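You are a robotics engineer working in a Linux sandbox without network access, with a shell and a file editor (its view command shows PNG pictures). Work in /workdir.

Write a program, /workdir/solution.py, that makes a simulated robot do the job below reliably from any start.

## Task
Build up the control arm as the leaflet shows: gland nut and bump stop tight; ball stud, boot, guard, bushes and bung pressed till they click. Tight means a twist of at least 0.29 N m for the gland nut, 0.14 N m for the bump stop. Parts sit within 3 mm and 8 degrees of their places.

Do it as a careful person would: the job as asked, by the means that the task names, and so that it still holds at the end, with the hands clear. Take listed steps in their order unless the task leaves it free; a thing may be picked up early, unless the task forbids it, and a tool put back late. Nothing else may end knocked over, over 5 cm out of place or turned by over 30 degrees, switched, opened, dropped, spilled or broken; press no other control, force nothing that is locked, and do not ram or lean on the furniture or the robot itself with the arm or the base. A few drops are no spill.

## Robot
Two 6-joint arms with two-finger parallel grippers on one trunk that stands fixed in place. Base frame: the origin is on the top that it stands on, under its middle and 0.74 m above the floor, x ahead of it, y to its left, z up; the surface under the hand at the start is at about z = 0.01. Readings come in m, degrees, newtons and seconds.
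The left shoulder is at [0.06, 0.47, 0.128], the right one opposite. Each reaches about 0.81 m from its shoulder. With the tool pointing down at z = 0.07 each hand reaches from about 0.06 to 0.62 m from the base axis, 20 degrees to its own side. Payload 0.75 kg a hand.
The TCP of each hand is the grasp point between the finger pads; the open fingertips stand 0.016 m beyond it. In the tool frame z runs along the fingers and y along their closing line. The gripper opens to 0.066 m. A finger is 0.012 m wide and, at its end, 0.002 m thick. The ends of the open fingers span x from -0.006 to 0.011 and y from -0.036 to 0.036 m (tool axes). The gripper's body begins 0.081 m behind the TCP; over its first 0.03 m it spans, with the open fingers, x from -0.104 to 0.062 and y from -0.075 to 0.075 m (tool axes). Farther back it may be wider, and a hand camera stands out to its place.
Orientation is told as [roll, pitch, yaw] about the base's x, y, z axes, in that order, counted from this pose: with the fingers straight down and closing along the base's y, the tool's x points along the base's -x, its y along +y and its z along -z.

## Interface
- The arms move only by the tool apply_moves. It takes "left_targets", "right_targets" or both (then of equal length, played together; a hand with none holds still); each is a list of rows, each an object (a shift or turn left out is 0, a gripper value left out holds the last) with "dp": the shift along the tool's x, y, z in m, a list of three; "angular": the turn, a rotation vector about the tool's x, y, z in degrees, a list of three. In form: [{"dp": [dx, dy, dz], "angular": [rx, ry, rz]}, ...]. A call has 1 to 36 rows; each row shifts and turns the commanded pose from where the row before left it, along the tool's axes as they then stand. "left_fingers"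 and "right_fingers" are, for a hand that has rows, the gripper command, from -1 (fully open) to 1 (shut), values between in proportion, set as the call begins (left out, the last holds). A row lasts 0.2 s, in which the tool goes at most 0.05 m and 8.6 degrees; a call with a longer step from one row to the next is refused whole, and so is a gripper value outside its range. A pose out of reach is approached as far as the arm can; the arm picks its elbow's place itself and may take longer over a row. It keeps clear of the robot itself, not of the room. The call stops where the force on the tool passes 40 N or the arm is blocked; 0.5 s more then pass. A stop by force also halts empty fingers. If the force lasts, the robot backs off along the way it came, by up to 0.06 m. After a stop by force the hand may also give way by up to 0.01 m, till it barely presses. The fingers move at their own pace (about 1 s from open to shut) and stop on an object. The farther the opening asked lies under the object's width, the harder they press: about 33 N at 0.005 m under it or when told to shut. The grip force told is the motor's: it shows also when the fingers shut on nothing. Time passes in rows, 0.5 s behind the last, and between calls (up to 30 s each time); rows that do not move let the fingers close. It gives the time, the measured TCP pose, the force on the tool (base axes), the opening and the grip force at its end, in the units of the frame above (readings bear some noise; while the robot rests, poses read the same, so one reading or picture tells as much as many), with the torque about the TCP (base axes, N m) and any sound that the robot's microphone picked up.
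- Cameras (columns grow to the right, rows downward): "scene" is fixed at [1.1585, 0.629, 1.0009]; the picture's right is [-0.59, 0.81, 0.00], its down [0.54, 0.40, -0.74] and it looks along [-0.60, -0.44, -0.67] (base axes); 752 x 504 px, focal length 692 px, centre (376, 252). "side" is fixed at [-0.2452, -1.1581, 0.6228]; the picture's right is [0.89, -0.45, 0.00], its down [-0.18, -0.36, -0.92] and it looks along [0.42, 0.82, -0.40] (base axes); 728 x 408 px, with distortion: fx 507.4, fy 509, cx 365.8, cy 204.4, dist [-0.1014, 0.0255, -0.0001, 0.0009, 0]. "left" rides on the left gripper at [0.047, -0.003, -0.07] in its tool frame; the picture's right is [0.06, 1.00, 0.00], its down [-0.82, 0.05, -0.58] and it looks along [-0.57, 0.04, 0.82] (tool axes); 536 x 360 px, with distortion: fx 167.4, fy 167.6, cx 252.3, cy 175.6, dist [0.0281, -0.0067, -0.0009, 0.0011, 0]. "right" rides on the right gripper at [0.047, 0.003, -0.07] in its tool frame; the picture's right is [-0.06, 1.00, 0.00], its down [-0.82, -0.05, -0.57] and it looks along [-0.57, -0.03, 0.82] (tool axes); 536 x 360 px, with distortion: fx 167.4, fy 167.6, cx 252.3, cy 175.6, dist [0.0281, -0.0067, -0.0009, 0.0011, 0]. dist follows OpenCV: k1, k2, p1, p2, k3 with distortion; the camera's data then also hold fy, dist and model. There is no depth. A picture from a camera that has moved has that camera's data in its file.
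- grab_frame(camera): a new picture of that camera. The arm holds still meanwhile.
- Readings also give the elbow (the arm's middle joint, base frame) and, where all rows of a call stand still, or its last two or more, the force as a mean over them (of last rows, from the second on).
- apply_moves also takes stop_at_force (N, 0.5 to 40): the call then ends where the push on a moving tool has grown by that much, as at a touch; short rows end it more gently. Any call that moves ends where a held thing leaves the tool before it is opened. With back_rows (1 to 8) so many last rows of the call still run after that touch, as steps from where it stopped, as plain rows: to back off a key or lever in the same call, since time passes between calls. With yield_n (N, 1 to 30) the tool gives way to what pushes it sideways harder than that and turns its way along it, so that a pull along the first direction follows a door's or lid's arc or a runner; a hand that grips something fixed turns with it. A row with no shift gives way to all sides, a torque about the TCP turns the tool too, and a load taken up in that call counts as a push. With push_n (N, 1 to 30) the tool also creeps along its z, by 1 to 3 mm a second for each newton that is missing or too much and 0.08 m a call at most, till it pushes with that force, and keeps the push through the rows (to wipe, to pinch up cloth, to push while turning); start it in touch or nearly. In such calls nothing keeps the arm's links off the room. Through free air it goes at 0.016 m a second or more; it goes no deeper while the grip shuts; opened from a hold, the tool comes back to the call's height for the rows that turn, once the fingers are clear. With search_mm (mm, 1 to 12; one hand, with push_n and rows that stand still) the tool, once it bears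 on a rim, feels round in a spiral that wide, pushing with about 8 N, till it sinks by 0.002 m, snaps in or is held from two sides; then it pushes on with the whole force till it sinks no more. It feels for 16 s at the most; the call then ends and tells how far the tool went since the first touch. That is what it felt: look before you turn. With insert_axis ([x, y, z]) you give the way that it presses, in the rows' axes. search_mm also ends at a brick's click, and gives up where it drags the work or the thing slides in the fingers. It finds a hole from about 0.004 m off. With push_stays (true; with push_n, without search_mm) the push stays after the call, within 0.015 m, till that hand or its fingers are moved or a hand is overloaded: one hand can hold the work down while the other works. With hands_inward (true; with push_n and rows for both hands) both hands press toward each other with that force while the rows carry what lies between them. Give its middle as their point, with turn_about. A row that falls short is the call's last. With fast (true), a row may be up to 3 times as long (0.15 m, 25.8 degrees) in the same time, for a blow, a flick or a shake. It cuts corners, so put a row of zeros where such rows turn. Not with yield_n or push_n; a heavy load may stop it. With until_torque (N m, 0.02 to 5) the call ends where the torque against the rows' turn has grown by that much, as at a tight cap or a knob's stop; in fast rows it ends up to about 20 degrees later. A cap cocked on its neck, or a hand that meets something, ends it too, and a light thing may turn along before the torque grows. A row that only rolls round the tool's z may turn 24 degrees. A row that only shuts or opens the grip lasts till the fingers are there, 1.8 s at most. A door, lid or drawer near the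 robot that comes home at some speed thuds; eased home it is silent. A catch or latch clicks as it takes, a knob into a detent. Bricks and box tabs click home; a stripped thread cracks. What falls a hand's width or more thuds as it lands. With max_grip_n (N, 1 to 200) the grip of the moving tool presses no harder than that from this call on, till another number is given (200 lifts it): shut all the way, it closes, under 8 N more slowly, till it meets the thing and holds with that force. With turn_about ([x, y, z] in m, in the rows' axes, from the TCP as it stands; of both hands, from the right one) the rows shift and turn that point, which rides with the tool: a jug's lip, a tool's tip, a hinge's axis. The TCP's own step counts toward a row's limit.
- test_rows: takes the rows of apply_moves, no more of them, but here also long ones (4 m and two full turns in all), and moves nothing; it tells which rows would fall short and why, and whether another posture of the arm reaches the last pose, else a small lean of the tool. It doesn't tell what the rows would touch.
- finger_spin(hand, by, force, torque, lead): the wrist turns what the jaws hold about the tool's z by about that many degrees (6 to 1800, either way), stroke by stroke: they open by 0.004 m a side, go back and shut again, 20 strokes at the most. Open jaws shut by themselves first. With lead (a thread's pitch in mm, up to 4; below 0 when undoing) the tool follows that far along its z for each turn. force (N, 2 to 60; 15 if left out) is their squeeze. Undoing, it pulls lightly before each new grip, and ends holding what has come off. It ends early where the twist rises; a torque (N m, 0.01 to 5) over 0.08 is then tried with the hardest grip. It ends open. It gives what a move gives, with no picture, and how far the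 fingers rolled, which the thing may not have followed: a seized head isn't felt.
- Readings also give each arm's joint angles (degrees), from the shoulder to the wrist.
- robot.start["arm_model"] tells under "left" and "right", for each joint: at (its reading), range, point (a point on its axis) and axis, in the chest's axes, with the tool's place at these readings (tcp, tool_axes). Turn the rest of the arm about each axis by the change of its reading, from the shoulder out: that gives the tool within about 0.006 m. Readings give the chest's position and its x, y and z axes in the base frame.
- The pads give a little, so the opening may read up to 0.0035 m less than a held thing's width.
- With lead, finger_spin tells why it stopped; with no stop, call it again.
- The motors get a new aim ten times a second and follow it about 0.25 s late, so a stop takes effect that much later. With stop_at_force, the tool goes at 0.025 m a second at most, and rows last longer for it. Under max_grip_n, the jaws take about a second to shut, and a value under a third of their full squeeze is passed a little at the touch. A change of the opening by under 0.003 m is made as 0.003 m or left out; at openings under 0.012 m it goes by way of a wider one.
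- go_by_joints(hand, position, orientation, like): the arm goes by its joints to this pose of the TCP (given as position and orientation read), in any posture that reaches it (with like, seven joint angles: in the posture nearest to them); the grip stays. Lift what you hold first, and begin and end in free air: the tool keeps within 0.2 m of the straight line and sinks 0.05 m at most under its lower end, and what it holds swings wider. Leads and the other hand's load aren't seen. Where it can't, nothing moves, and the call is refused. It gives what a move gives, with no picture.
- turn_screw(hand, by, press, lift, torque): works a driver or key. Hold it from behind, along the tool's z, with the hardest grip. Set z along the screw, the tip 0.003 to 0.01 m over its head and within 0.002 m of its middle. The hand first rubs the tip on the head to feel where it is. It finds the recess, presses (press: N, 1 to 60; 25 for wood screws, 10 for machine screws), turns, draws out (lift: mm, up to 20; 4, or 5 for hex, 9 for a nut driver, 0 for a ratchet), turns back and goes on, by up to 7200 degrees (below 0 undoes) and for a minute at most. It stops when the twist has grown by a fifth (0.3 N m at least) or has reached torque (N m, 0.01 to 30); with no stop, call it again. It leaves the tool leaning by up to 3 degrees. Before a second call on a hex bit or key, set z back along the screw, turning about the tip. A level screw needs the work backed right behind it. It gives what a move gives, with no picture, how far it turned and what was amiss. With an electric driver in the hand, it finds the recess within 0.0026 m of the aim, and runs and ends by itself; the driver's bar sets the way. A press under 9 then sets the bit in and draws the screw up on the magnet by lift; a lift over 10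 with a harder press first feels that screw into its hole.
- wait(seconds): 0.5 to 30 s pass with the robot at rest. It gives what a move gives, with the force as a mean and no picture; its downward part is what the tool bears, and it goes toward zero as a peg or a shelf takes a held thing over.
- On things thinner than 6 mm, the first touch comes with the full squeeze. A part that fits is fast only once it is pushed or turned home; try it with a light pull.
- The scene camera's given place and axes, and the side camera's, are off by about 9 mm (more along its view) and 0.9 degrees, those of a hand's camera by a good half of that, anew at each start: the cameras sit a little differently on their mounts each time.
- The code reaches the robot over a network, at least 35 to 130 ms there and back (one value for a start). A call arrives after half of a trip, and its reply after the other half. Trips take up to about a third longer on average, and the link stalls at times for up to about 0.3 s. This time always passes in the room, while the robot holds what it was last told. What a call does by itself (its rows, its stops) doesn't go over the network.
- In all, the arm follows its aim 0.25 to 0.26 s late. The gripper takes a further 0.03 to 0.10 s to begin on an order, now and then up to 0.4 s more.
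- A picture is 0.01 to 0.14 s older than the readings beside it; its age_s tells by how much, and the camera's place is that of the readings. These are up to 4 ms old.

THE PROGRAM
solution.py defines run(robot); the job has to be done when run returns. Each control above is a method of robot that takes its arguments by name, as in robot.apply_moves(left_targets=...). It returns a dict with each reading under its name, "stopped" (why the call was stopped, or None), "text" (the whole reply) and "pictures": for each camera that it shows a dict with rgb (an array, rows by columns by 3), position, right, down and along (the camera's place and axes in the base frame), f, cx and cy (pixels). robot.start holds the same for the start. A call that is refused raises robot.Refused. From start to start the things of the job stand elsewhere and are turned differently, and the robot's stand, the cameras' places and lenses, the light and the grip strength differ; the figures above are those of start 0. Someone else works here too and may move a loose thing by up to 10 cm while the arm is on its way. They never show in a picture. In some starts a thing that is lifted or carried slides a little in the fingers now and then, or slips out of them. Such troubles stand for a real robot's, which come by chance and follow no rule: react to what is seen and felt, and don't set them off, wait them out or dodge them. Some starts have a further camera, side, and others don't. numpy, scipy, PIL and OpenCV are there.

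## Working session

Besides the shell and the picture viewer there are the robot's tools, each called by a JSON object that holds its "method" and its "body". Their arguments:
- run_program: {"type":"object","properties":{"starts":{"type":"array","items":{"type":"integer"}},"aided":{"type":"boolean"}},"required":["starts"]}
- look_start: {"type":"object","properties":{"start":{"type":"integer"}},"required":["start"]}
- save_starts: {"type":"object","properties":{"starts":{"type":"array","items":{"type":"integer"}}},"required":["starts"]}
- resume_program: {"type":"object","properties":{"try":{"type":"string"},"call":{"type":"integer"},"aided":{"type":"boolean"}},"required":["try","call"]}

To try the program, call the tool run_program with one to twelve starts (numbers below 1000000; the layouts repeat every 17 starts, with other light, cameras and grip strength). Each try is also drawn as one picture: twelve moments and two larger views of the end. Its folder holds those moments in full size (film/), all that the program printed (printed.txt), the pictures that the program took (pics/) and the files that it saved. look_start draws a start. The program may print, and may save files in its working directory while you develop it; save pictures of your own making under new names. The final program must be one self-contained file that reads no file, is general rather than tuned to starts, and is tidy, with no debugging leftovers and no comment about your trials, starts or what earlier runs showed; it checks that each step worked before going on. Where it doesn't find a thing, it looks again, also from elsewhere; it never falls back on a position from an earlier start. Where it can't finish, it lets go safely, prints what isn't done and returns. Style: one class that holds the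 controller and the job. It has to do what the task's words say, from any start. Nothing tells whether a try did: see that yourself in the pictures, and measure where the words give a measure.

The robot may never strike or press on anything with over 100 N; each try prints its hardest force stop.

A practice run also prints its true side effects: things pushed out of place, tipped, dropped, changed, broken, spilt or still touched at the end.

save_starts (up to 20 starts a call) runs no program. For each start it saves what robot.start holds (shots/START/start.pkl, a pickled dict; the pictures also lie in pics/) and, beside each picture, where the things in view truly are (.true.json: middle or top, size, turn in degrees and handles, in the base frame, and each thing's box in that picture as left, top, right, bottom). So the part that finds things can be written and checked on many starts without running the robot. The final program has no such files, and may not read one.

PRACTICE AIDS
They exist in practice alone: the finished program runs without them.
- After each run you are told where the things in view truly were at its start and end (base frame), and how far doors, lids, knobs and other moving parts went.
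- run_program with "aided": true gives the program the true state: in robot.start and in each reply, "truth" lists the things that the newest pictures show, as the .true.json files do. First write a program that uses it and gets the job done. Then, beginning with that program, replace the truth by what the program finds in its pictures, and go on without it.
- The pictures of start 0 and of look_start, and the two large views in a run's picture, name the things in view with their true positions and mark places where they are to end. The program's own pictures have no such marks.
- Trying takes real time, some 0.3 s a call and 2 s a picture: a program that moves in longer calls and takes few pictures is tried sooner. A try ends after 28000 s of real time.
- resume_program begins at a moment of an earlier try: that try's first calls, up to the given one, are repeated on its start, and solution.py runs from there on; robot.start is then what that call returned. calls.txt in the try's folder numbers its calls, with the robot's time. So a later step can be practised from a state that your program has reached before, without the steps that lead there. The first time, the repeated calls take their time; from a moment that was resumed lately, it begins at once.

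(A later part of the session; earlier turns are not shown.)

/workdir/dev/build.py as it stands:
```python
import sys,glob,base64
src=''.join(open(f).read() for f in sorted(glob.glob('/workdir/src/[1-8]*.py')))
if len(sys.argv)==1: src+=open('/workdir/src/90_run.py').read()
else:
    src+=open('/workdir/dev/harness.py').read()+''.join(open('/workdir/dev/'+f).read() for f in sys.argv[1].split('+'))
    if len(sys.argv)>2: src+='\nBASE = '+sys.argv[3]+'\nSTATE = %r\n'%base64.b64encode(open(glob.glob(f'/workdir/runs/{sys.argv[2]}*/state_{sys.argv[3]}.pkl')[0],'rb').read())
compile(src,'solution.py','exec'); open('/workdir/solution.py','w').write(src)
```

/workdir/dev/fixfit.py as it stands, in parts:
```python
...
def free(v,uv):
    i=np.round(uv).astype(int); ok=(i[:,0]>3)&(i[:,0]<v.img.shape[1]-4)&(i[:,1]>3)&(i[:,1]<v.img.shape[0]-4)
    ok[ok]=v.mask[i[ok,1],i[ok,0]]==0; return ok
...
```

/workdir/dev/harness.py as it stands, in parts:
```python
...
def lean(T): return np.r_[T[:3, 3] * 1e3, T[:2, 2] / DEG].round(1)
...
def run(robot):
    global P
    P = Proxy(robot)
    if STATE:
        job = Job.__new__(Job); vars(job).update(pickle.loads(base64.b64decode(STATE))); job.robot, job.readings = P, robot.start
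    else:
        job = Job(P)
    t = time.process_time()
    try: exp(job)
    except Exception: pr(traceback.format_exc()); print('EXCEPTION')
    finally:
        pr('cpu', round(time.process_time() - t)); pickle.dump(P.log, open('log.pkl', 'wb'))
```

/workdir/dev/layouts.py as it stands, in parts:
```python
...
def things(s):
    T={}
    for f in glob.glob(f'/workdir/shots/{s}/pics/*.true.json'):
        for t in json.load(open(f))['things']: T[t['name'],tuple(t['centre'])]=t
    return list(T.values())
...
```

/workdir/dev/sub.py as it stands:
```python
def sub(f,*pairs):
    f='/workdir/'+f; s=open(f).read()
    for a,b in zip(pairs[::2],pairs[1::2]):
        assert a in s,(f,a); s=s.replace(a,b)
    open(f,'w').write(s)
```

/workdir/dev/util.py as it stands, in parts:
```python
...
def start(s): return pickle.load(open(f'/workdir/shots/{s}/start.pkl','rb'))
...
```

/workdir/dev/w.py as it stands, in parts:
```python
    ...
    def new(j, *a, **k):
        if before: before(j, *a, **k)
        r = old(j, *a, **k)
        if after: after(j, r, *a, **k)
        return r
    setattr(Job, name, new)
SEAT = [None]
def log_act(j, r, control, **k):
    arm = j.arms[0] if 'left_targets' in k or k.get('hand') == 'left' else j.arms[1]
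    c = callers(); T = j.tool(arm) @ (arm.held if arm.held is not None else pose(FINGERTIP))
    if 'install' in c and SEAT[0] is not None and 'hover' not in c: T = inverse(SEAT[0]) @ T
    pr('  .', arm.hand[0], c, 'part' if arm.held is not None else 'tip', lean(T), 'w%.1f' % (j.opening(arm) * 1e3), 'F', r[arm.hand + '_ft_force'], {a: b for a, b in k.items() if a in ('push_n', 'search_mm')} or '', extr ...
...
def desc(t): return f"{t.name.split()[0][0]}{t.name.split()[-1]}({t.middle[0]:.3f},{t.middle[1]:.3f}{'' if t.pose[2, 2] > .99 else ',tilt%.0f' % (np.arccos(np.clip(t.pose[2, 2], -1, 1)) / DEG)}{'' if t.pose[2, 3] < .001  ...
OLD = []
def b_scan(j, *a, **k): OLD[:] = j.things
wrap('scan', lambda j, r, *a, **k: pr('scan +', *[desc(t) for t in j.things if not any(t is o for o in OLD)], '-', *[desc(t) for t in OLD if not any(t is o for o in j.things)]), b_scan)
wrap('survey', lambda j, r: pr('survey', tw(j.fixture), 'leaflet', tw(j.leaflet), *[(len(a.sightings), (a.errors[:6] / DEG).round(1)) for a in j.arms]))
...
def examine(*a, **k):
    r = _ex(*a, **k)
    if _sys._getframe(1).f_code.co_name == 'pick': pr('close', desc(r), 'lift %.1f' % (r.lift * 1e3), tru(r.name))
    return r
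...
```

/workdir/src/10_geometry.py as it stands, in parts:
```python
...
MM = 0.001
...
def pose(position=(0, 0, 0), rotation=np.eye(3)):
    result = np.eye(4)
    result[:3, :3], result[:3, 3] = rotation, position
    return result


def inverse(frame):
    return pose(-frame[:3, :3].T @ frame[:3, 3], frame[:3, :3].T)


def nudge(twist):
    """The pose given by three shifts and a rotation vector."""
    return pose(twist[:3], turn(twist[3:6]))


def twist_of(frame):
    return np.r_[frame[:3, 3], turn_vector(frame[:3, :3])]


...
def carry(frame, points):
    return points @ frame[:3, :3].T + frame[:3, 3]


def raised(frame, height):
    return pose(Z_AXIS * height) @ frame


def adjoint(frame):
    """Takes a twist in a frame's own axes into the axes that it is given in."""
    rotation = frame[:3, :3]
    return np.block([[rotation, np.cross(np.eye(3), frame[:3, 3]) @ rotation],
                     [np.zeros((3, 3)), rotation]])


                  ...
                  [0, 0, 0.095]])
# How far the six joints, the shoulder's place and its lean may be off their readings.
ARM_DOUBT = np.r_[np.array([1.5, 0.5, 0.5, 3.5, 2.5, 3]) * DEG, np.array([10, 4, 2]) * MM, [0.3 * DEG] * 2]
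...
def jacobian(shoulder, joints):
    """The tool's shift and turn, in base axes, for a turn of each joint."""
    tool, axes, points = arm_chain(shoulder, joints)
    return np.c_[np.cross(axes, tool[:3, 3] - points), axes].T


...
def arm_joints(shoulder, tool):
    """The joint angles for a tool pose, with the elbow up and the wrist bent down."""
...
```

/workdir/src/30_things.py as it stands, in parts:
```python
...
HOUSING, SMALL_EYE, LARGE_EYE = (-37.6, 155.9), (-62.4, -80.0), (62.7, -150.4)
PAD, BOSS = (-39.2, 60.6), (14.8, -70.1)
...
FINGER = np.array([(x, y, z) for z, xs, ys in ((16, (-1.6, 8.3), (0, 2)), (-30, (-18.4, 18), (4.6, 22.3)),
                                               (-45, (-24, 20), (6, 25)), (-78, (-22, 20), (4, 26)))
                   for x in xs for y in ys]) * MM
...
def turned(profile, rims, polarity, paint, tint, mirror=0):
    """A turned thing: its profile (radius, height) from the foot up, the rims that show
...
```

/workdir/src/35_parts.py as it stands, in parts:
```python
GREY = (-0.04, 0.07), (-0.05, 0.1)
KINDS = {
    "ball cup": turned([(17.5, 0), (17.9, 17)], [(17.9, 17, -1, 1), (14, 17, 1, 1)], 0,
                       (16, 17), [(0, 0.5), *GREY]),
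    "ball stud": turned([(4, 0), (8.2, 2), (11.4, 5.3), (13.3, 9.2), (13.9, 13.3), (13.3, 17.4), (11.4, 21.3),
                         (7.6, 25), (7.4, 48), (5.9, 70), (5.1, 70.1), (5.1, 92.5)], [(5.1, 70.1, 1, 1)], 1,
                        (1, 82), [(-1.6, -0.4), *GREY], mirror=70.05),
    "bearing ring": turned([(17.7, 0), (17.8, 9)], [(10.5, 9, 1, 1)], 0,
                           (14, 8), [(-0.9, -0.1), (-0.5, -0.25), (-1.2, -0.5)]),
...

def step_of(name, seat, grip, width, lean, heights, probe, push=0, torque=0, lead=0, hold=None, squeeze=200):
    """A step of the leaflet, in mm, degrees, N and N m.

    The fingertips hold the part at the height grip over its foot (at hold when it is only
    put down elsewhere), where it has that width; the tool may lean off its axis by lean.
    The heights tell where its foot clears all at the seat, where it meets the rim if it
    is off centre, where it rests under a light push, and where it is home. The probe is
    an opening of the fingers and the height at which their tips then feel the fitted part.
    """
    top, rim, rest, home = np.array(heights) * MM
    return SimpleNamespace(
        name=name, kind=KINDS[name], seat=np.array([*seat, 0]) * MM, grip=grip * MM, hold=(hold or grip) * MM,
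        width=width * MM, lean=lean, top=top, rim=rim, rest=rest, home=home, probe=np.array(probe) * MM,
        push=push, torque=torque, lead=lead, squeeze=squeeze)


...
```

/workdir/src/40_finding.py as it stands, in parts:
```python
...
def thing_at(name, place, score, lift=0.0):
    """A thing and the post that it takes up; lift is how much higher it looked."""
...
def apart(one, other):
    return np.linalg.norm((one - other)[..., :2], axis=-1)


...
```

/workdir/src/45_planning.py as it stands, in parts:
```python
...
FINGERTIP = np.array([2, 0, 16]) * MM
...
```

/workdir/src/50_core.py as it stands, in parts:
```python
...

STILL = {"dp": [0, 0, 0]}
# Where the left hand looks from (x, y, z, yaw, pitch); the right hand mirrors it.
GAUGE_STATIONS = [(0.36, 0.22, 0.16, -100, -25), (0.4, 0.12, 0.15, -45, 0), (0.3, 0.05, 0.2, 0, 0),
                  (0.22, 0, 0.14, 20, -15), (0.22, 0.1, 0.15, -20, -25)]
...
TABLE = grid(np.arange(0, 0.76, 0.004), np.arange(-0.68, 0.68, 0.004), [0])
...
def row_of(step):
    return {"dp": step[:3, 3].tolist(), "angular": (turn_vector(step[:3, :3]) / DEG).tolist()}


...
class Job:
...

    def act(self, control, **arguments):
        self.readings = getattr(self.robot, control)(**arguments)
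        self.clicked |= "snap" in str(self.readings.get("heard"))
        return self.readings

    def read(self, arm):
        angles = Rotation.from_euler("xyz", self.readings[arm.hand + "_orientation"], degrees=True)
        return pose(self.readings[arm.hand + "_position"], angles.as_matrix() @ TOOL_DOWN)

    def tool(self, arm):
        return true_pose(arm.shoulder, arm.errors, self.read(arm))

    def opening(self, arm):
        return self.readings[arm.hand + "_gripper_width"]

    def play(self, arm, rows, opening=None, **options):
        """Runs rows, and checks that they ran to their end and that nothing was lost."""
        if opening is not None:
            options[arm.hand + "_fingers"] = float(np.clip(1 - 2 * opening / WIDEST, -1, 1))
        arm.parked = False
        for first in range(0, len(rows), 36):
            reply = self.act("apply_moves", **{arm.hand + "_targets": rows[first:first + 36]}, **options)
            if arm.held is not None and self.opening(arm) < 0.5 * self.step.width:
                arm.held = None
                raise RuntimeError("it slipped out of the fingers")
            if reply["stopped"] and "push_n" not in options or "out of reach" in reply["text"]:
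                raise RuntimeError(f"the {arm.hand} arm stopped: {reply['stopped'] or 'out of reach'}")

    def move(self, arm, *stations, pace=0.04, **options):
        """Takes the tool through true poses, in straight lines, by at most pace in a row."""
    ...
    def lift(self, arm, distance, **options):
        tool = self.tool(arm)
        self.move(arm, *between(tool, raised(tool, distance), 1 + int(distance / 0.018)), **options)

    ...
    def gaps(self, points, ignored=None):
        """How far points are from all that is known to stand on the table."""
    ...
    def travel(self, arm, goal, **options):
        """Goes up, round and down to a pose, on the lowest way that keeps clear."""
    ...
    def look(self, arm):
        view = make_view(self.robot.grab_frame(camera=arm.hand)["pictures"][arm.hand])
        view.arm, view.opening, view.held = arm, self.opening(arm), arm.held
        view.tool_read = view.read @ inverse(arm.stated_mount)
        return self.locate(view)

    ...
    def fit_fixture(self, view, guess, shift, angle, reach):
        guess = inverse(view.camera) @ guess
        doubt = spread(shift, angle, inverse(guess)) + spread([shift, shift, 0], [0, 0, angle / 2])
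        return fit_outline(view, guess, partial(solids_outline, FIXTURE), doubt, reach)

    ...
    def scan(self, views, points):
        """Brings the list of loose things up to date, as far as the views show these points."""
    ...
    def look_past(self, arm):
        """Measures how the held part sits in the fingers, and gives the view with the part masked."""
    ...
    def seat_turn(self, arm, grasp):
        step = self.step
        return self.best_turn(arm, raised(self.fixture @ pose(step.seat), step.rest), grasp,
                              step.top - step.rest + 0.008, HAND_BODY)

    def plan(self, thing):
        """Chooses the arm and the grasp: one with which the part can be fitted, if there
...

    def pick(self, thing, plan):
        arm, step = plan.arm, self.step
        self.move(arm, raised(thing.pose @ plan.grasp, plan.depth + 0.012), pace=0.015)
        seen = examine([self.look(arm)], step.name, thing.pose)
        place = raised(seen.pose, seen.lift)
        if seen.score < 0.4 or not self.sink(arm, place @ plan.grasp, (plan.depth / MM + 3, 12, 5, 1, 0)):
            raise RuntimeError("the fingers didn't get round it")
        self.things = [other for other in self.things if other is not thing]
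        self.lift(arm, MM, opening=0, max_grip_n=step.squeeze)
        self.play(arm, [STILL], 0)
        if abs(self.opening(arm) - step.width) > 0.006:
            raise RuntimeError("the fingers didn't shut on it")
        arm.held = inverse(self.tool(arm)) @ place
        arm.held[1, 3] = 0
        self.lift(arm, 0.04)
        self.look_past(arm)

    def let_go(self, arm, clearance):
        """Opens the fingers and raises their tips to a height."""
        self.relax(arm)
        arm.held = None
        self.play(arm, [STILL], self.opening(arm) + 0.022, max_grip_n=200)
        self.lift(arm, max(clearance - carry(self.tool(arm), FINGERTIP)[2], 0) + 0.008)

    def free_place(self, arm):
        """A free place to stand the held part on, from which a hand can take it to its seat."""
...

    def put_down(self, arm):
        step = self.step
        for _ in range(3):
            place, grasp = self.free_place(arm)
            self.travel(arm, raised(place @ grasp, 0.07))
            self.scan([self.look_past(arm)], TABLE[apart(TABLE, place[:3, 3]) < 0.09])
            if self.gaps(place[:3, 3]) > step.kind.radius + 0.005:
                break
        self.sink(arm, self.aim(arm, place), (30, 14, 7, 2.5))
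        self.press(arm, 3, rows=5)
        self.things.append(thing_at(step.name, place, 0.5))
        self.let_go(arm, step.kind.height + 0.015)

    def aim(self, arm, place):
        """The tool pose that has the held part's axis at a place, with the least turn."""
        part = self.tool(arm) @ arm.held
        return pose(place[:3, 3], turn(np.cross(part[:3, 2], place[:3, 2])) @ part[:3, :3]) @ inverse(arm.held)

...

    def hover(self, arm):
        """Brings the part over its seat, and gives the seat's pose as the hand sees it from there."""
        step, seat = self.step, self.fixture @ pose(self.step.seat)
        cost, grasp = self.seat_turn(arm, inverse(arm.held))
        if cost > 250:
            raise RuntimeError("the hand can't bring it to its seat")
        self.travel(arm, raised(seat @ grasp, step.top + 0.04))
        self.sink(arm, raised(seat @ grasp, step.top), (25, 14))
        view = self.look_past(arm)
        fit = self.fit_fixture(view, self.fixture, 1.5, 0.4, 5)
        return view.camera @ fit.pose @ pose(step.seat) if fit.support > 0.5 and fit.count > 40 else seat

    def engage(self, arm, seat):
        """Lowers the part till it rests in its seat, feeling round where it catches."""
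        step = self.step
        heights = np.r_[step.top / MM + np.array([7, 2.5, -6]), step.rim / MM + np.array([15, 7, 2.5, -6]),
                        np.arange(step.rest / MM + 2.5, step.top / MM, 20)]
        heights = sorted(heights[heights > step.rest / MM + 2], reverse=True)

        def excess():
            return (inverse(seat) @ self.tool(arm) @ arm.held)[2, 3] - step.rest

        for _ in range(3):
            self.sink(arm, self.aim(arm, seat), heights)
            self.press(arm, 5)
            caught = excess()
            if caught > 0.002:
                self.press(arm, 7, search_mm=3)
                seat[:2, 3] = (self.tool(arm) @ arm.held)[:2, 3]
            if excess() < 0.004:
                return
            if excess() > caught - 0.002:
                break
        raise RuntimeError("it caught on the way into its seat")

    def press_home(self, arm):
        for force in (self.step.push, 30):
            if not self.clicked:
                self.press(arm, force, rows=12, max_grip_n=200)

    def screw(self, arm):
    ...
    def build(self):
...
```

```bash
cd /workdir/dev; cat > /tmp/e.py <<'E'
import re
from sub import sub
s=open('/workdir/src/50_core.py').read()
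def replace(name,new,upto=None):
    global s
    a=s.index('    def %s('%name); m=re.compile(r'^    (def |# ---|@)',re.M).search(s,s.index('    def %s('%(upto or name))+5)
    s=s[:a]+new.strip('\n')+'\n'+('\n'+s[m.start():] if m else '')
replace('act','''
    def act(self, control, **arguments):
        self.readings = getattr(self.robot, control)(**arguments)
        heard = str(self.readings.get("heard"))
        if "snap" in heard or "pop" in heard:
            self.clicked = heard.rfind("snap") > heard.rfind("pop")
        return self.readings
''')
replace('opening','''
    def opening(self, arm):
        return self.readings[arm.hand + "_gripper_width"]

    def load(self, arm):
        """The force and the torque on the tool."""
        return np.r_[self.readings[arm.hand + "_ft_force"], self.readings[arm.hand + "_ft_torque"]]
''')
replace('sink','''
    def sink(self, arm, goal):
        """Comes down on a pose in steps, each of which takes up what the joints'
        friction has left over from the one before. Tells whether the way was free."""
        for stride in [0.008, 0.014] + [0.02] * 12:
            height = (self.tool(arm) - goal)[2, 3]
            if height < MM or self.load(arm)[2] > TOUCH:
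                break
            self.move(arm, raised(goal, max(0.4 * height - 2 * MM, height - stride, 0)), pace=0.005, stop_at_force=14)
        return (self.tool(arm) - goal)[2, 3] < 2 * MM

    def press(self, arm, force, rows=6, **options):
        """Creeps straight down, however the tool leans, till it pushes lightly."""
        self.play(arm, [STILL] * rows, push_n=force, insert_axis=(-self.tool(arm)[2, :3]).tolist(), **options)

    def exert(self, arm, force, anchor=None, **options):
        """Has a tool that bears on something push with this force, straight down, and draws it
        back over a read pose. Each soft joint is sent as far beyond its place as its share asks."""
        read = self.read(arm)
        anchor = read if anchor is None else raised(anchor, (read - anchor)[2, 3])
        slopes = jacobian(arm.shoulder, arm_joints(arm.shoulder, read))
        twist = slopes @ (slopes.T @ (self.load(arm) - force * np.eye(6)[2]) / STIFFNESS)
        step = twist_of(inverse(read) @ anchor) + adjoint(pose(rotation=read[:3, :3].T)) @ twist
        self.play(arm, [row_of(nudge(step / 2))] * 2, **options)

    def relax(self, arm):
        """Takes back a push that the soft joints keep up."""
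        for _ in range(3):
            if self.load(arm)[2] > 2.5 or np.hypot(*self.load(arm)[:2]) > 6:
                self.exert(arm, 0)
''','relax')
replace('pick','''
    def pick(self, thing, plan):
        arm, step = plan.arm, self.step
        self.move(arm, raised(thing.pose @ plan.grasp, plan.depth + 0.012), pace=0.015)
        seen = examine([self.look(arm)], step.name, thing.pose)
        place = raised(seen.pose, seen.lift)
        if seen.score < 0.4 or not self.sink(arm, place @ plan.grasp):
            raise RuntimeError("the fingers didn't get round it")
        self.things = [other for other in self.things if other is not thing]
        self.exert(arm, -0.5, opening=0, max_grip_n=step.squeeze)
        self.play(arm, [STILL], 0)
        if abs(self.opening(arm) - step.width) > 0.006:
            raise RuntimeError("the fingers didn't shut on it")
        arm.held = inverse(self.tool(arm)) @ place
        arm.held[1, 3] = 0
        self.lift(arm, 0.04)
        self.look_past(arm)

    def let_go(self, arm, opening, clearance):
        """Opens the fingers and raises their tips to a height."""
        self.relax(arm)
        arm.held = None
        self.play(arm, [STILL], opening, max_grip_n=200)
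        self.lift(arm, max(clearance - carry(self.tool(arm), FINGERTIP)[2], 0) + 0.008)
''','let_go')
replace('put_down','''
    def put_down(self, arm):
        step = self.step
        for _ in range(3):
            place, grasp = self.free_place(arm)
            self.travel(arm, raised(place @ grasp, 0.07))
            self.scan([self.look_past(arm)], TABLE[apart(TABLE, place[:3, 3]) < 0.09])
            if self.gaps(place[:3, 3]) > step.kind.radius + 0.005:
                break
        if not self.sink(arm, self.aim(arm, raised(place, 3 * MM))):
            raise RuntimeError("something is where it was to be put down")
        self.press(arm, 3)
        self.things.insert(0, thing_at(step.name, place, 0.5))
        self.let_go(arm, step.width + 0.022, step.kind.height + 0.015)
''')
replace('hover','''
    def hover(self, arm):
        """Brings the part over its seat, and gives the seat's pose as the hand sees it from there."""
        step, seat = self.step, self.fixture @ pose(self.step.seat)
        cost, grasp = self.seat_turn(arm, inverse(arm.held))
        if cost > 250:
            raise RuntimeError("the hand can't bring it to its seat")
        self.travel(arm, raised(seat @ grasp, step.top + 0.04))
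        self.move(arm, raised(seat @ grasp, step.top + 0.014), pace=0.006)
        view = self.look_past(arm)
        fit = self.fit_fixture(view, self.fixture, 1.5, 0.4, 5)
        return view.camera @ fit.pose @ pose(step.seat) if fit.support > 0.5 and fit.count > 40 else seat

    def engage(self, arm, seat):
        """Lowers the part till it rests in its seat, feeling round where it catches."""
        step = self.step
        rest = max(step.rest, step.ledge - carry(inverse(arm.held), FINGER[:4])[:, 2].min())

        def excess():
            return (inverse(seat) @ self.tool(arm) @ arm.held)[2, 3] - rest

        for _ in range(3):
            for gate in (step.top, step.rim, rest):
                self.sink(arm, self.aim(arm, raised(seat, gate + 2 * MM)))
            self.press(arm, 5)
            caught = excess()
            if caught > 0.002:
                self.press(arm, 7, search_mm=3)
                seat[:2, 3] = (self.tool(arm) @ arm.held)[:2, 3]
            if excess() < 0.0035:
                return
            if excess() > caught - 0.0015:
                break
            self.relax(arm)
        raise RuntimeError("it caught on the way into its seat")

    def press_home(self, arm, most):
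        """Pushes harder and harder till the part clicks."""
        anchor = self.read(arm)
        for _ in range(7):
            if not self.clicked and self.load(arm)[2] < most - 2:
                self.exert(arm, min(self.load(arm)[2] + 8, most), anchor, max_grip_n=200)

    def screw(self, arm):
        """Turns the part down its thread; tells whether it came tight."""
        arm.held = None
        for _ in range(4):
            reply = self.act("finger_spin", hand=arm.hand, by=1500, force=20,
                             torque=self.step.torque, lead=self.step.lead)
            if reply["stopped"]:
                return "torque asked" in reply["stopped"]
        return False

    def probe(self, arm, seat):
        """Presses on the part with the fingertips; tells whether it is as low as it should be."""
        opening, height = self.step.probe
        rotation = self.tool(arm)[:3, :3]
        goal = raised(pose(seat[:3, 3], rotation), height + 5 * MM * abs(rotation[2, 0])) @ pose(-FINGERTIP)
        self.move(arm, raised(goal, max(self.step.rim - height, 0) + 0.014), opening=opening, pace=0.01)
        self.play(arm, [STILL], opening)
        self.sink(arm, raised(goal, 2 * MM))
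        self.sink(arm, raised(goal, -4 * MM))
        felt = abs((self.tool(arm) - goal)[2, 3]) < 0.0028
        if felt and self.step.push:
            self.press_home(arm, HARDEST)
        self.let_go(arm, opening + 0.004, max(self.step.top, height) + 0.01)
        return felt

    def install(self, arm):
        step, self.clicked = self.step, False
        seat = self.hover(arm)
        self.engage(arm, seat.copy())
        if step.push:
            self.press_home(arm, step.push)
        if step.probe is None and not self.clicked:
            raise RuntimeError("it didn't click")
        tight = not step.torque or self.screw(arm)
        self.let_go(arm, step.width + 0.022, max(step.rim, step.home + step.kind.height) + 0.01)
        home = step.push and self.clicked or self.probe(arm, seat)
        if not (home and tight and (self.clicked or not step.push)):
            raise LookupError(f"the {step.name} didn't go home")
        self.lift(arm, max(step.top + 0.02 - carry(self.tool(arm), FINGERTIP)[2], 0.005))
        self.fitted.append(thing_at(step.name, raised(self.fixture @ pose(step.seat), step.home), 1))

    def recover(self):
        """Frees the hands after a mishap; a part that is still held is stood on the table."""
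        for arm in self.arms:
            if arm.held is not None:
                self.relax(arm)
                self.lift(arm, max(self.step.top + 0.03 - (self.tool(arm) @ arm.held)[2, 3], 0.01))
                self.put_down(arm)
            elif not arm.parked:
                self.let_go(arm, self.opening(arm) + 0.01, 0.16)
''','recover')
s=s.replace('''reply["stopped"] and "push_n" not in options or''','''reply["stopped"] and not {"push_n", "stop_at_force"} & set(options) or''')
s=s.replace('STILL = {"dp": [0, 0, 0]}\n','STILL = {"dp": [0, 0, 0]}\nTOUCH, HARDEST = 6, 34\n')
open('/workdir/src/50_core.py','w').write(s)
sub('src/10_geometry.py','# How far the six joints','STIFFNESS = np.array([250, 380, 190, 80, 80, 80])\n# How far the six joints')
s=open('/workdir/src/35_parts.py').read()
a=s.index('    "ball stud"'); b=s.index('    "bearing ring"')
s=s[:a]+'''    "ball stud": turned([(4.5, 1.5), (8.5, 3.8), (11.5, 7.3), (13.1, 11.7), (13.1, 16.3), (11.5, 20.7), (8.5, 24.2),
                         (7.9, 26), (7.9, 48), (6.2, 67.3), (5.6, 67.4), (5.6, 92.6), (4.8, 93.6)],
                        [(5.6, 67.4, 1, 1)], 1, (1, 82), [(-1.6, -0.4), *GREY], mirror=67.35),
'''+s[b:]
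a=s.index('def step_of')
s=s[:a]+'''def step_of(name, seat, grip, width, lean, heights, probe, ledge=0, push=0, torque=0, lead=0, hold=None, squeeze=200):
    """A step of the leaflet, in mm, degrees, N and N m.

    The fingertips hold the part at the height grip over its foot (at hold when it is only
    put down elsewhere), where it has that width; the tool may lean off its axis by lean.
    The heights tell where its foot clears all at the seat, where it meets the rim if it
    is off centre, where it rests under a light push, and where it is home; at the height
    ledge the fingertips meet the seat. The probe is an opening of the fingers and the
    height at which their tips then feel the fitted part. A part that has to click is
    pushed with up to push while it is held.
    """
    top, rim, rest, home = np.array(heights) * MM
    return SimpleNamespace(
        name=name, kind=KINDS[name], seat=np.array([*seat, 0]) * MM, grip=grip * MM, hold=(hold or grip) * MM,
        width=width * MM, lean=lean, top=top, rim=rim, rest=rest, home=home, probe=probe and np.array(probe) * MM,
        ledge=ledge * MM, push=push, torque=torque, lead=lead, squeeze=squeeze)


STEPS = [
    step_of("ball cup", HOUSING, 11, 35, 10, (63.5, 63.5, 38, 37.5), (0, 44), ledge=65, hold=5),
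    step_of("ball stud", HOUSING, 72, 10.5, 30, (63.5, 54, 44, 42), None, push=30),
    step_of("bearing ring", HOUSING, 5, 35, 0, (136, 63.5, 55, 54.5), (25, 65.4), ledge=65, hold=3),
    step_of("gland nut", HOUSING, 4, 52, 0, (136, 63.5, 62.3, 56.7), (38, 71), torque=0.4, lead=1.5),
    step_of("joint boot", HOUSING, 4, 33, 10, (136, 76, 70, 69.5), (28, 90), push=24, squeeze=12),
    step_of("stud guard", HOUSING, 10, 44, 20, (136, 100, 74.5, 71), (14, 139), push=24),
    step_of("large arm bush", LARGE_EYE, 39, 55.5, 10, (58.8, 58.8, 24, 22.7), (30, 70), ledge=60, push=5),
    step_of("small arm bush", SMALL_EYE, 39, 47, 10, (58.8, 58.8, 24, 22.7), (28, 70), ledge=60, push=5),
    step_of("bush sleeve", LARGE_EYE, 30, 17, 20, (67.2, 67.2, 23, 22), (12, 71.5), ledge=69),
    step_of("bush sleeve", SMALL_EYE, 30, 17, 20, (67.2, 67.2, 23, 22), (12, 71.5), ledge=69),
    step_of("bump stop", PAD, 4, 33, 0, (62, 62, 60, 54.3), (0, 96), torque=0.2, lead=1.25),
    step_of("drain bung", BOSS, 12.5, 21.5, 20, (62, 62, 55, 53), (4, 75), ledge=63.5, push=5),
]


'''
open('/workdir/src/35_parts.py','w').write(s)
sub('dev/w.py',"def log_act(j, r, control, **k):\n","def log_act(j, r, control, **k):\n    if r['clock'] > LIMIT: raise SystemError('time cap')\n","SEAT = [None]\n","SEAT = [None]; LIMIT = 1500\n")
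E
cp /tmp/e.py ed1.py; python3 ed1.py; rm ed1.py
cat >> sub.py <<'E'
import re
def method(name,new,upto=None,f='/workdir/src/50_core.py'):
    s=open(f).read()
    a=s.index('    def %s('%name); m=re.compile(r'^    (def |# ---|@)',re.M).search(s,s.index('    def %s('%(upto or name))+5)
    open(f,'w').write(s[:a]+(new.strip('\n')+'\n' if new else '')+(('\n' if new else '')+s[m.start():] if m else ''))
def func(f,name,new,upto=None):
    f='/workdir/src/'+f; s=open(f).read()
    a=s.index('\ndef %s('%name)+1; m=re.compile(r'^\S',re.M).search(s,s.index('\n',s.index('\ndef %s('%(upto or name))+1))
    open(f,'w').write(s[:a]+(new.strip('\n')+'\n\n\n' if new else '')+(s[m.start():] if m else ''))
E
python3 - <<'E'
from sub import sub
sub('dev/harness.py',"job.robot, job.readings = P, robot.start\n","job.robot, job.readings = P, robot.start\n        job.todo = STEPS[len(STEPS) - len(job.todo):]\n        for t in job.things + job.fitted: t.kind = KINDS[t.name]\n")
E
cat > x6.py <<'E'
def exp(j):
    j.todo = j.todo[:2]; j.build()
E
python3 build.py w.py+x6.py 011_start0 86
```

```text
(no output)
```

{"method": "resume_program", "body": {"try": "011_start0", "call": 86, "aided": true}}

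```text
start 0: the program ran to its end; ended at 364 s after 133 calls; force stops 0; side effects: none; picture: runs/013_start0/film.png
truly, at the start (base frame, m): ball cup middle [0.239, 0.285, 0.009], turned 42.0 degrees; bearing ring middle [0.302, 0.24, 0.005], turned -110.0 degrees; bush sleeve middle [0.369, -0.367, 0.024], turned -130.0 degrees; bush sleeve middle [0.27, -0.398, 0.024], turned 164.0 degrees; ball stud middle [0.627, 0.263, 0.047], turned 116.0 degrees; gland nut middle [0.555, 0.162, 0.009], turned 138.0 degrees; joint boot middle [0.552, 0.426, 0.012], turned -136.0 degrees; stud guard middle [0.453, 0.298, 0.033], turned 168.0 degrees; small arm bush middle [0.123, -0.222, 0.022], turned 38.0 degrees; large arm bush middle [0.434, -0.456, 0.022], turned -137.0 degrees; bump stop middle [0.215, -0.48, 0.02], turned 30.0 degrees; drain bung middle [0.328, -0.486, 0.01], turned -18.0 degrees; leaflet middle [0.663, -0.132, 0.133], turned -95.0 degrees
truly, at the end (base frame, m): ball cup middle [0.335, 0.05, 0.046], turned 23.0 degrees; bearing ring middle [0.335, 0.05, 0.059], turned -135.0 degrees; bush sleeve middle [0.369, -0.367, 0.024], turned -130.0 degrees; bush sleeve middle [0.27, -0.398, 0.024], turned 164.0 degrees; ball stud middle [0.335, 0.05, 0.089], turned 77.0 degrees; gland nut middle [0.555, 0.162, 0.009], turned 138.0 degrees; joint boot middle [0.552, 0.426, 0.012], turned -136.0 degrees; stud guard middle [0.453, 0.298, 0.033], turned 168.0 degrees; small arm bush middle [0.123, -0.222, 0.022], turned 38.0 degrees; large arm bush middle [0.434, -0.456, 0.022], turned -137.0 degrees; bump stop middle [0.215, -0.48, 0.02], turned 30.0 degrees; drain bung middle [0.328, -0.486, 0.01], turned -18.0 degrees
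bearing ring: the fingers didn't get round it; trying again
bearing ring: it slipped out of the fingers; trying again
The control arm is built up.
```

```bash
cd /workdir/dev; W=180 ./lg 13 0 86 300
```

```text
[86 164s] CHECKPOINT 86 STEP ball stud
[86 164s] plan bstud(0.623,0.263)0.77 left fit cost 5.9 lean 20 q [-21. 38. 61. 2. 61. -7.]
[87 168s] . l approach/travel tip [621.5 265.7 157.4 19. -6.8] w65.9 F [-4.4, 1.3, -1.5] 
[88 168s] scan + bstud(0.626,0.263)0.91 - dbung(0.330,-0.486)1.00 lbush(0.436,-0.457)0.98 sbush(0.122,-0.221)0.95 gnut(0.554,0.164)0.89 jboot(0.553,0.427)0.87 bsleeve(0.371,-0.367)
[89 169s] . l pick tip [627.1 262. 109.1 19.1 -5.4] w65.9 F [-1.9, 1.3, 0.5] 
[90 169s] close bstud(0.625,0.263)0.92 lift 0.3 [([0.627, 0.263, 0.047], 0)]
[91 171s] . l pick/sink tip [625.6 262.4 99. 19. -4.9] w65.9 F [1.9, -0.8, 0.8] 
[92 172s] . l pick/sink tip [625.3 261.7 88.6 19.2 -5.2] w65.9 F [0.1, -1.0, 1.8] 
[93 173s] . l pick/sink tip [624.5 261.8 77.9 19. -5.1] w65.9 F [-0.6, 0.0, 1.0] 
[94 174s] . l pick/sink tip [624.6 261.8 73.5 19. -5.1] w65.9 F [0.5, 0.1, 1.2] 
[95 175s] . l pick/exert tip [624.6 262. 71.8 18.9 -5.1] w10.7 F [-4.0, 1.8, 0.4] 
[96 176s] . l pick tip [624.7 262. 71.8 18.9 -5.1] w10.7 F [-4.7, 1.8, -0.4] 
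[97 177s] . l pick/lift part [622.6 263.2 26.9 1.2 -0.4] w10.7 F [-1.9, 0.7, -2.7] 
[98 177s] inhand ('0.88/42', [-0.1, 0.1, -0.6, -0.2, -0.1, 0.0]) ('0.59/27', [-3.2, -0.1, 6.9, 0.1, -9.4, 0.0]) grip 70.9 at [0.624, 0.263, 0.074] [([0.625, 0.264, 0.073], 1)]
[99 181s] . l hover/travel part [334.7 55.7 98.9 -0.7 -1.4] w10.7 F [2.1, -4.4, -0.5] 
[100 183s] . l hover part [334.5 49.1 84.4 -0.7 0.6] w10.7 F [1.0, -2.4, -0.7] 
[101 183s] inhand ('0.92/45', [0.2, 0.0, -0.2, -0.1, -0.3, 0.0]) ('0.92/43', [0.9, -0.0, -1.3, -0.1, -2.4, 0.0]) grip 70.9 at [0.334, 0.05, 0.131] [([0.337, 0.047, 0.129], 1)]
[101 183s] local [-0.4 -0.7 -0.8 0. 0.2] 0.81/249
[102 184s] . l engage/sink part [1.4 -1.1 82.5 -0.5 0.7] w10.7 F [-0.1, -0.3, -1.1] 
[103 185s] . l engage/sink part [1.6 0. 71.4 0.2 0.2] w10.7 F [-0.3, 1.6, -0.9] 
[104 186s] . l engage/sink part [0.6 1.5 65.1 0.2 -0.1] w10.7 F [-0.3, -0.8, -0.4] 
[105 187s] . l engage/sink part [-0.4 -0.6 58.4 -0.2 -0.2] w10.7 F [0.7, 0.5, 0.3] 
[106 188s] . l engage/sink part [-1.3 -1. 55.3 -0. -0.] w10.7 F [-0.2, 0.2, -0.4] 
[107 189s] . l engage/sink part [-0.6 -0.6 48.6 0.1 0.] w10.7 F [-1.2, 0.5, 0.1] 
[108 190s] . l engage/sink part [0.6 -2.5 48.2 -0.3 0.4] w10.7 F [-0.1, -0.2, 5.7] 
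[109 191s] . l engage/sink part [0.7 -2.4 48.1 -0.3 0.4] w10.7 F [-1.4, 1.5, 4.8] 
[110 192s] . l engage/sink part [0.6 -2.3 47.9 -0.1 0.5] w10.7 F [0.0, -1.2, 7.1] 
[111 194s] . l engage/press part [-0.9 0.7 47.8 0.2 -0.1] w10.7 F [-0.6, 0.2, 5.1] {'push_n': 5} 
[112 211s] . l engage/press part [1. -1. 46.9 0.5 -0.] w10.7 F [-3.1, 4.2, 5.6] {'push_n': 7, 'search_mm': 3} {'the left tool went since the first touch': [0.0024, -0.0016, -0.0011
[113 212s] . l press_home/exert part [0.5 -0.4 46.5 0.7 -0.2] w10.7 F [1.1, -2.2, 15.3] 
[114 213s] . l press_home/exert part [-1.1 1.7 42.8 0.6 -0.4] w10.7 F [0.0, -1.4, 18.7] {'heard': 'snap'}
[115 214s] . l let_go/relax/exert part [-0.3 -0.2 43. 0.7 -0.4] w10.7 F [-4.0, 4.3, -0.2] 
[116 216s] . l let_go tip [0.9 -1. 113.9 8.7 -16.4] w32.6 F [-0.3, -0.6, 0.3] 
[117 217s] . l let_go/lift tip [1.5 -2.9 142.2 8.1 -15.7] w32.6 F [1.7, -0.5, -2.1] 
[118 218s] . l lift tip [1.9 -3.1 146.2 8.2 -15.6] w32.6 F [0.8, -1.1, -2.2] 
[118 218s] CHECKPOINT 118 STEP bearing ring
[118 218s] plan bring(0.302,0.242)0.99 left fit cost 1.1 lean 0 q [-43. 9. 121. 0. 50. 2.]
[119 222s] . l approach/travel tip [304.5 240.4 72.5 1.2 -1.8] w65.5 F [0.1, -0.3, 0.0] 
[120 222s] scan + bring(0.301,0.242)0.97 - bring(0.302,0.242)0.99
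[121 224s] . l pick tip [301.9 241.8 20.2 0.1 -0.] w65.5 F [0.4, 0.1, 0.9] 
[122 224s] close bring(0.301,0.242)0.00 lift -0.0 [([0.344, 0.279, 0.005], 0)]
[122 224s] PRINT bearing ring: the fingers didn't get round it; trying again
[123 225s] . l recover/let_go tip [301.1 241.1 19.1 0.1 -0.] w65.5 F [-0.4, -0.2, 1.0] 
[124 227s] . l recover/let_go/lift tip [301.6 241.4 157.8 -1. 1.] w65.5 F [0.3, -0.1, -2.0] 
[124 227s] plan bring(0.301,0.242)0.97 left fit cost 1.1 lean 0 q [-43. 9. 121. 0. 50. 2.]
[125 229s] . l approach/travel tip [304.1 238.6 70.4 0.9 -1.] w65.5 F [0.4, 0.7, 1.6] 
[126 229s] scan + bring(0.343,0.282)0.98 - bring(0.301,0.242)0.97
[126 229s] plan bring(0.343,0.282)0.98 left fit cost 1.1 lean 0 q [-34. 10. 120. 0. 50. -4.]
[127 231s] . l approach/travel tip [342.8 281.2 58.4 -0.1 0.] w65.5 F [0.4, 0.1, 0.9] 
[128 231s] scan + bring(0.343,0.281)0.99 - bring(0.343,0.282)0.98
[129 233s] . l pick tip [343.2 281. 20.9 0.1 0.] w65.5 F [0.9, -1.0, 1.9] 
[130 233s] close bring(0.343,0.281)0.97 lift 0.6 [([0.344, 0.279, 0.005], 0)]
[131 234s] . l pick/sink tip [343.1 281.4 12.8 0.1 -0.] w65.5 F [0.1, 0.1, 1.8] 
[132 235s] . l pick/sink tip [342.8 281.7 6.7 0.2 -0.1] w65.5 F [-0.9, -0.6, 1.6] 
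[133 236s] . l pick/sink tip [342.8 281.6 4.8 -0. 0.] w65.5 F [0.1, 0.5, 1.3] 
[134 238s] . l pick/exert tip [342.6 281.2 4.5 -0.1 -0.] w34.4 F [-0.7, -0.2, 4.2] 
[135 238s] . l pick tip [342.6 281.2 4.5 -0.1 -0.1] w34.4 F [-0.5, 0.2, 4.3] 
[136 240s] . l pick/lift part [339. 283.1 31.9 1.2 -0.7] w34.4 F [0.8, -0.8, -2.1] 
[137 240s] inhand ('0.66/41', [-0.8, 0.0, -0.4, -0.0, -0.0, -0.0]) ('0.66/41', [-0.8, 0.0, -0.3, -0.0, -0.4, -0.0]) grip 3.5 at [0.34, 0.283, 0.037] [([0.341, 0.282, 0.036], 1)]
[138 242s] . l hover/travel part [363.9 163. 138. -0.3 -0.5] w0.0 F [-1.3, 1.4, -1.0] {'stopped': 'stopped in row 7 (left hand): the held thing left the tool; the commanded pose is
[138 242s] PRINT bearing ring: it slipped out of the fingers; trying again
[139 243s] . l recover/let_go tip [363.3 162.8 141.7 0.1 0.3] w10.0 F [1.4, -1.5, 1.2] 
[140 244s] . l recover/let_go/lift tip [363.1 163.3 160.5 -0.3 0.7] w10.0 F [0.7, 0.3, -2.0] 
[141 247s] . l approach/seek/search_table/tour/travel tip [397.9 160.6 162.7 0.6 -0.4] w65.9 F [-3.4, 2.2, -0.5] 
[143 250s] . l approach/seek/search_table/tour/travel tip [299.4 88. 191.7 -0.4 1.2] w65.9 F [0.3, -0.9, -1.2] 
[145 253s] . l approach/seek/search_table/tour/travel tip [152.5 217. 251.5 -16.9 -9.4] w65.9 F [1.6, -2.2, 0.9] 
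[147 255s] . l approach/seek/search_table/tour/travel tip [158.3 214.9 247.4 -6.9 -18.6] w65.9 F [1.6, -2.3, 1.8] 
[149 258s] . l approach/seek/search_table/tour/travel tip [279.1 377. 241.3 -0.3 -0.9] w65.9 F [-2.2, 0.8, -1.3] 
[151 261s] . l approach/seek/search_table/tour/travel tip [460.4 294.4 247. 7.9 -17.] w65.9 F [-3.2, 1.3, -1.1] 
[153 264s] . l approach/seek/search_table/tour/travel tip [461.8 458.4 241.4 0.5 -0.8] w65.9 F [-3.8, 0.5, -2.0] 
[155 266s] . l approach/seek/search_table/tour/travel tip [521.1 539.1 245.8 0.1 -0.1] w65.9 F [-5.5, -1.2, -3.7] 
[157 268s] . l approach/seek/search_table/tour/travel tip [585.8 541.9 231.7 16.4 8.3] w65.9 F [3.8, 0.6, 0.1] 
[159 273s] . l approach/seek/search_table/tour/travel tip [279.4 624.8 247.6 1.5 -0.3] w65.9 F [2.2, 1.9, 1.5] 
[161 277s] . l approach/seek/search_table/tour/park/travel tip [315. 499.8 203.6 -0.5 0.3] w65.9 F [1.4, 1.4, 2.4] 
[162 281s] . r approach/seek/search_table/tour/travel tip [398.4 -161.9 150.7 -0. -0.7] w65.9 F [-3.7, -3.1, -0.9] 
[164 284s] . r approach/seek/search_table/tour/travel tip [299.6 -89.2 193.7 -0.5 -1.4] w65.9 F [0.3, 2.4, -1.6] 
[166 287s] . r approach/seek/search_table/tour/travel tip [152.1 -216. 249.5 -16.7 9.4] w65.9 F [0.9, 2.4, 1.5] 
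[168 289s] . r approach/seek/search_table/tour/travel tip [158. -214.7 247.3 -7.2 18.5] w65.9 F [1.6, 1.6, 1.9] 
[170 292s] . r approach/seek/search_table/tour/travel tip [278.5 -379.1 242.2 0. 0.7] w65.9 F [-1.7, -0.3, -2.4] 
[172 295s] . r approach/seek/search_table/tour/travel tip [461.2 -293.4 245.1 7.6 17.2] w65.9 F [-3.8, -0.6, -0.8] 
[174 298s] . r approach/seek/search_table/tour/travel tip [461. -456.5 244. 0.4 0.6] w65.9 F [-2.9, -0.7, -1.1] 
[176 300s] . r approach/seek/search_table/tour/travel tip [520.1 -539.2 243.7 0. 0.1] w65.9 F [-3.6, 1.5, -1.9] 
[178 303s] . r approach/seek/search_table/tour/travel tip [587.4 -542.7 233.5 16.3 -8.2] w65.9 F [4.7, -0.6, 0.2] 
[180 307s] . r approach/seek/search_table/tour/travel tip [278.7 -622.6 246.6 1.7 0.1] w65.9 F [2.4, -1.4, 0.9] 
[182 311s] . r approach/seek/search_table/tour/park/travel tip [316.1 -500.4 203.4 -0.2 -0.4] w65.9 F [3.3, -0.5, 1.0] 
[182 311s] scan + bring(0.361,0.214)1.00 nnest(0.414,0.171)0.57 - nnest(0.415,0.172)0.57
[182 311s] plan bring(0.361,0.214)1.00 left fit cost 1.1 lean 0 q [-40. 19. 107. 0. 55. 5.]
[183 320s] . l approach/travel tip [363.4 215.7 61.9 0.6 0.2] w65.9 F [0.8, 0.1, 1.7] 
[184 320s] scan + bring(0.361,0.214)1.00 nnest(0.414,0.172)0.67 - bring(0.361,0.214)1.00 nnest(0.414,0.171)0.57
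[185 322s] . l pick tip [361.3 212.8 20.7 -0.3 0.3] w65.9 F [-0.3, -0.2, 1.4] 
[186 322s] close bring(0.361,0.214)0.99 lift 0.7 [([0.362, 0.212, 0.005], 0)]
[187 323s] . l pick/sink tip [359.8 214.7 12.5 0.1 -0.1] w65.9 F [1.0, -0.6, 1.9] 
[188 324s] . l pick/sink tip [360.6 213.9 6.9 0.1 -0.1] w65.9 F [0.2, -0.3, 1.4] 
[189 325s] . l pick/sink tip [360.9 215.2 4.7 0.1 0.2] w65.9 F [-0.4, 1.0, 0.8] 
[190 326s] . l pick/exert tip [360.6 215.3 4.2 0. 0.3] w34.8 F [0.1, -0.2, 1.8] 
[191 327s] . l pick tip [360.6 215.3 4.2 0. 0.3] w34.8 F [0.0, -0.9, 2.5] 
[192 328s] . l pick/lift part [356.4 218.6 30. 1.2 -0.9] w34.8 F [1.0, -0.6, -2.4] 
[193 328s] inhand ('0.70/43', [-0.7, -0.0, -0.5, -0.0, -0.1, 0.0]) ('0.70/43', [-0.8, -0.0, -0.3, -0.0, -0.6, 0.0]) grip 3.1 at [0.357, 0.218, 0.035] [([0.358, 0.217, 0.034], 1)]
[194 331s] . l hover/travel part [334.9 51.9 187.3 -0.9 0.8] w34.8 F [-3.7, 5.1, -2.3] 
[195 334s] . l hover part [335. 51.9 151.5 -0.4 -0.2] w34.8 F [-0.1, -0.8, 1.2] 
[196 334s] inhand ('0.97/60', [0.3, -0.0, -0.5, -0.0, -0.2, -0.0]) ('0.97/60', [0.3, -0.0, -0.5, -0.0, -0.4, -0.0]) grip 2.6 at [0.335, 0.052, 0.157] [([0.337, 0.051, 0.154], 0)]
[196 334s] local [-0.3 -0.1 -0.2 -0.3 0.1] 0.79/261
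[197 335s] . l engage/sink part [0.7 -1.2 143.6 0.1 0.1] w34.8 F [1.1, -2.1, 0.7] 
[198 336s] . l engage/sink part [0.4 -0.3 136.7 0.3 -0.1] w34.8 F [0.3, -1.8, 1.3] 
[199 337s] . l engage/sink part [0. -0.2 129.4 0.3 -0.1] w34.8 F [1.1, -1.9, 1.6] 
[200 338s] . l engage/sink part [1.1 0.9 113. -0.2 -0.2] w34.8 F [0.8, -2.2, 0.1] 
[201 340s] . l engage/sink part [0.7 -0.5 97.9 -0.3 0.4] w34.8 F [0.0, -0.4, 1.5] 
[202 341s] . l engage/sink part [0.2 -0. 78. -0.1 0.2] w34.8 F [-0.1, -0.7, 1.7] 
[203 342s] . l engage/sink part [0.2 0.2 68.9 -0. 0.] w34.8 F [-0.2, 0.0, 0.6] 
[204 343s] . l engage/sink part [0.3 -0.4 64.8 -0. 0.] w34.8 F [-0.6, -0.8, 2.7] 
[205 345s] . l engage/press part [0. -1.1 62.5 -0. 0.1] w34.8 F [-0.5, 0.8, 4.6] {'push_n': 5} 
[206 346s] . l let_go/relax/exert part [-0.6 -0.2 62.7 0.1 -0.1] w34.8 F [-1.5, 0.9, -0.6] 
[207 348s] . l let_go tip [-0.8 0.4 65.9 -0.2 0.6] w56.6 F [-2.2, 4.5, -0.1] 
[208 348s] . l let_go/lift tip [-1.2 1.2 74.1 -0.6 1.2] w56.6 F [-1.5, 1.0, -2.0] 
[209 349s] . l probe tip [-0.2 -0.4 80. -0.5 1.] w24.4 F [-1.6, 1.3, -1.4] 
[210 350s] . l probe tip [-0.2 -0.5 80.2 -0.5 1.] w24.4 F [-1.8, 2.2, -1.3] 
[211 351s] . l probe/sink tip [1. -1.9 80.6 -0.1 0.6] w24.4 F [0.4, -0.3, 0.9] 
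[212 352s] . l probe/sink tip [1.1 -0.8 73.4 -0.5 1.1] w24.4 F [-0.5, 0.2, 1.1] 
[213 353s] . l probe/sink tip [1. 0.5 67.5 -0.5 1.1] w24.4 F [-0.4, -0.4, 0.7] 
[214 354s] . l probe/sink tip [1.3 -0. 65. -0.5 1.1] w24.8 F [-1.6, 1.4, 7.9] 
[215 356s] . l probe/let_go/relax/exert tip [0.5 0.8 65.5 -0.7 1.3] w24.4 F [-0.7, 1.1, 0.5] 
[216 356s] . l probe/let_go tip [0.7 0.6 65.5 -0.6 1.2] w28.5 F [0.1, -1.1, 1.8] 
[217 358s] . l probe/let_go/lift tip [1.1 0.9 138.9 -1.5 2.6] w28.5 F [0.2, -0.9, -1.3] 
[218 359s] . l lift tip [1.2 1. 159.1 -1.3 2.3] w28.5 F [-0.6, -0.1, -2.3] 
[218 359s] PRINT The control arm is built up.
[219 364s] . l park/travel tip [314.6 500. 203.2 0.1 -1.9] w28.5 F [2.4, 0.6, 0.4] 
[219 364s] cpu 10
```

```bash
cd /workdir/dev; python3 - <<'E'
from sub import sub
sub('src/35_parts.py','(63.5, 54, 44, 42)','(63.5, 54, 47, 42)','"bearing ring", HOUSING, 5,','"bearing ring", HOUSING, 6,')
sub('dev/w.py',"*[desc(t) for t in j.things if not any(t is o for o in OLD)], '-', *[desc(t) for t in OLD if not any(t is o for o in j.things)]","*[desc(t) for t in j.things if not any(t is o for o in OLD)], '-', *[desc(t) for t in OLD if not any(t.name == o.name and apart(t.middle, o.middle) < .01 for o in j.things)]")
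E
python3 build.py w.py
```

```text
(no output)
```

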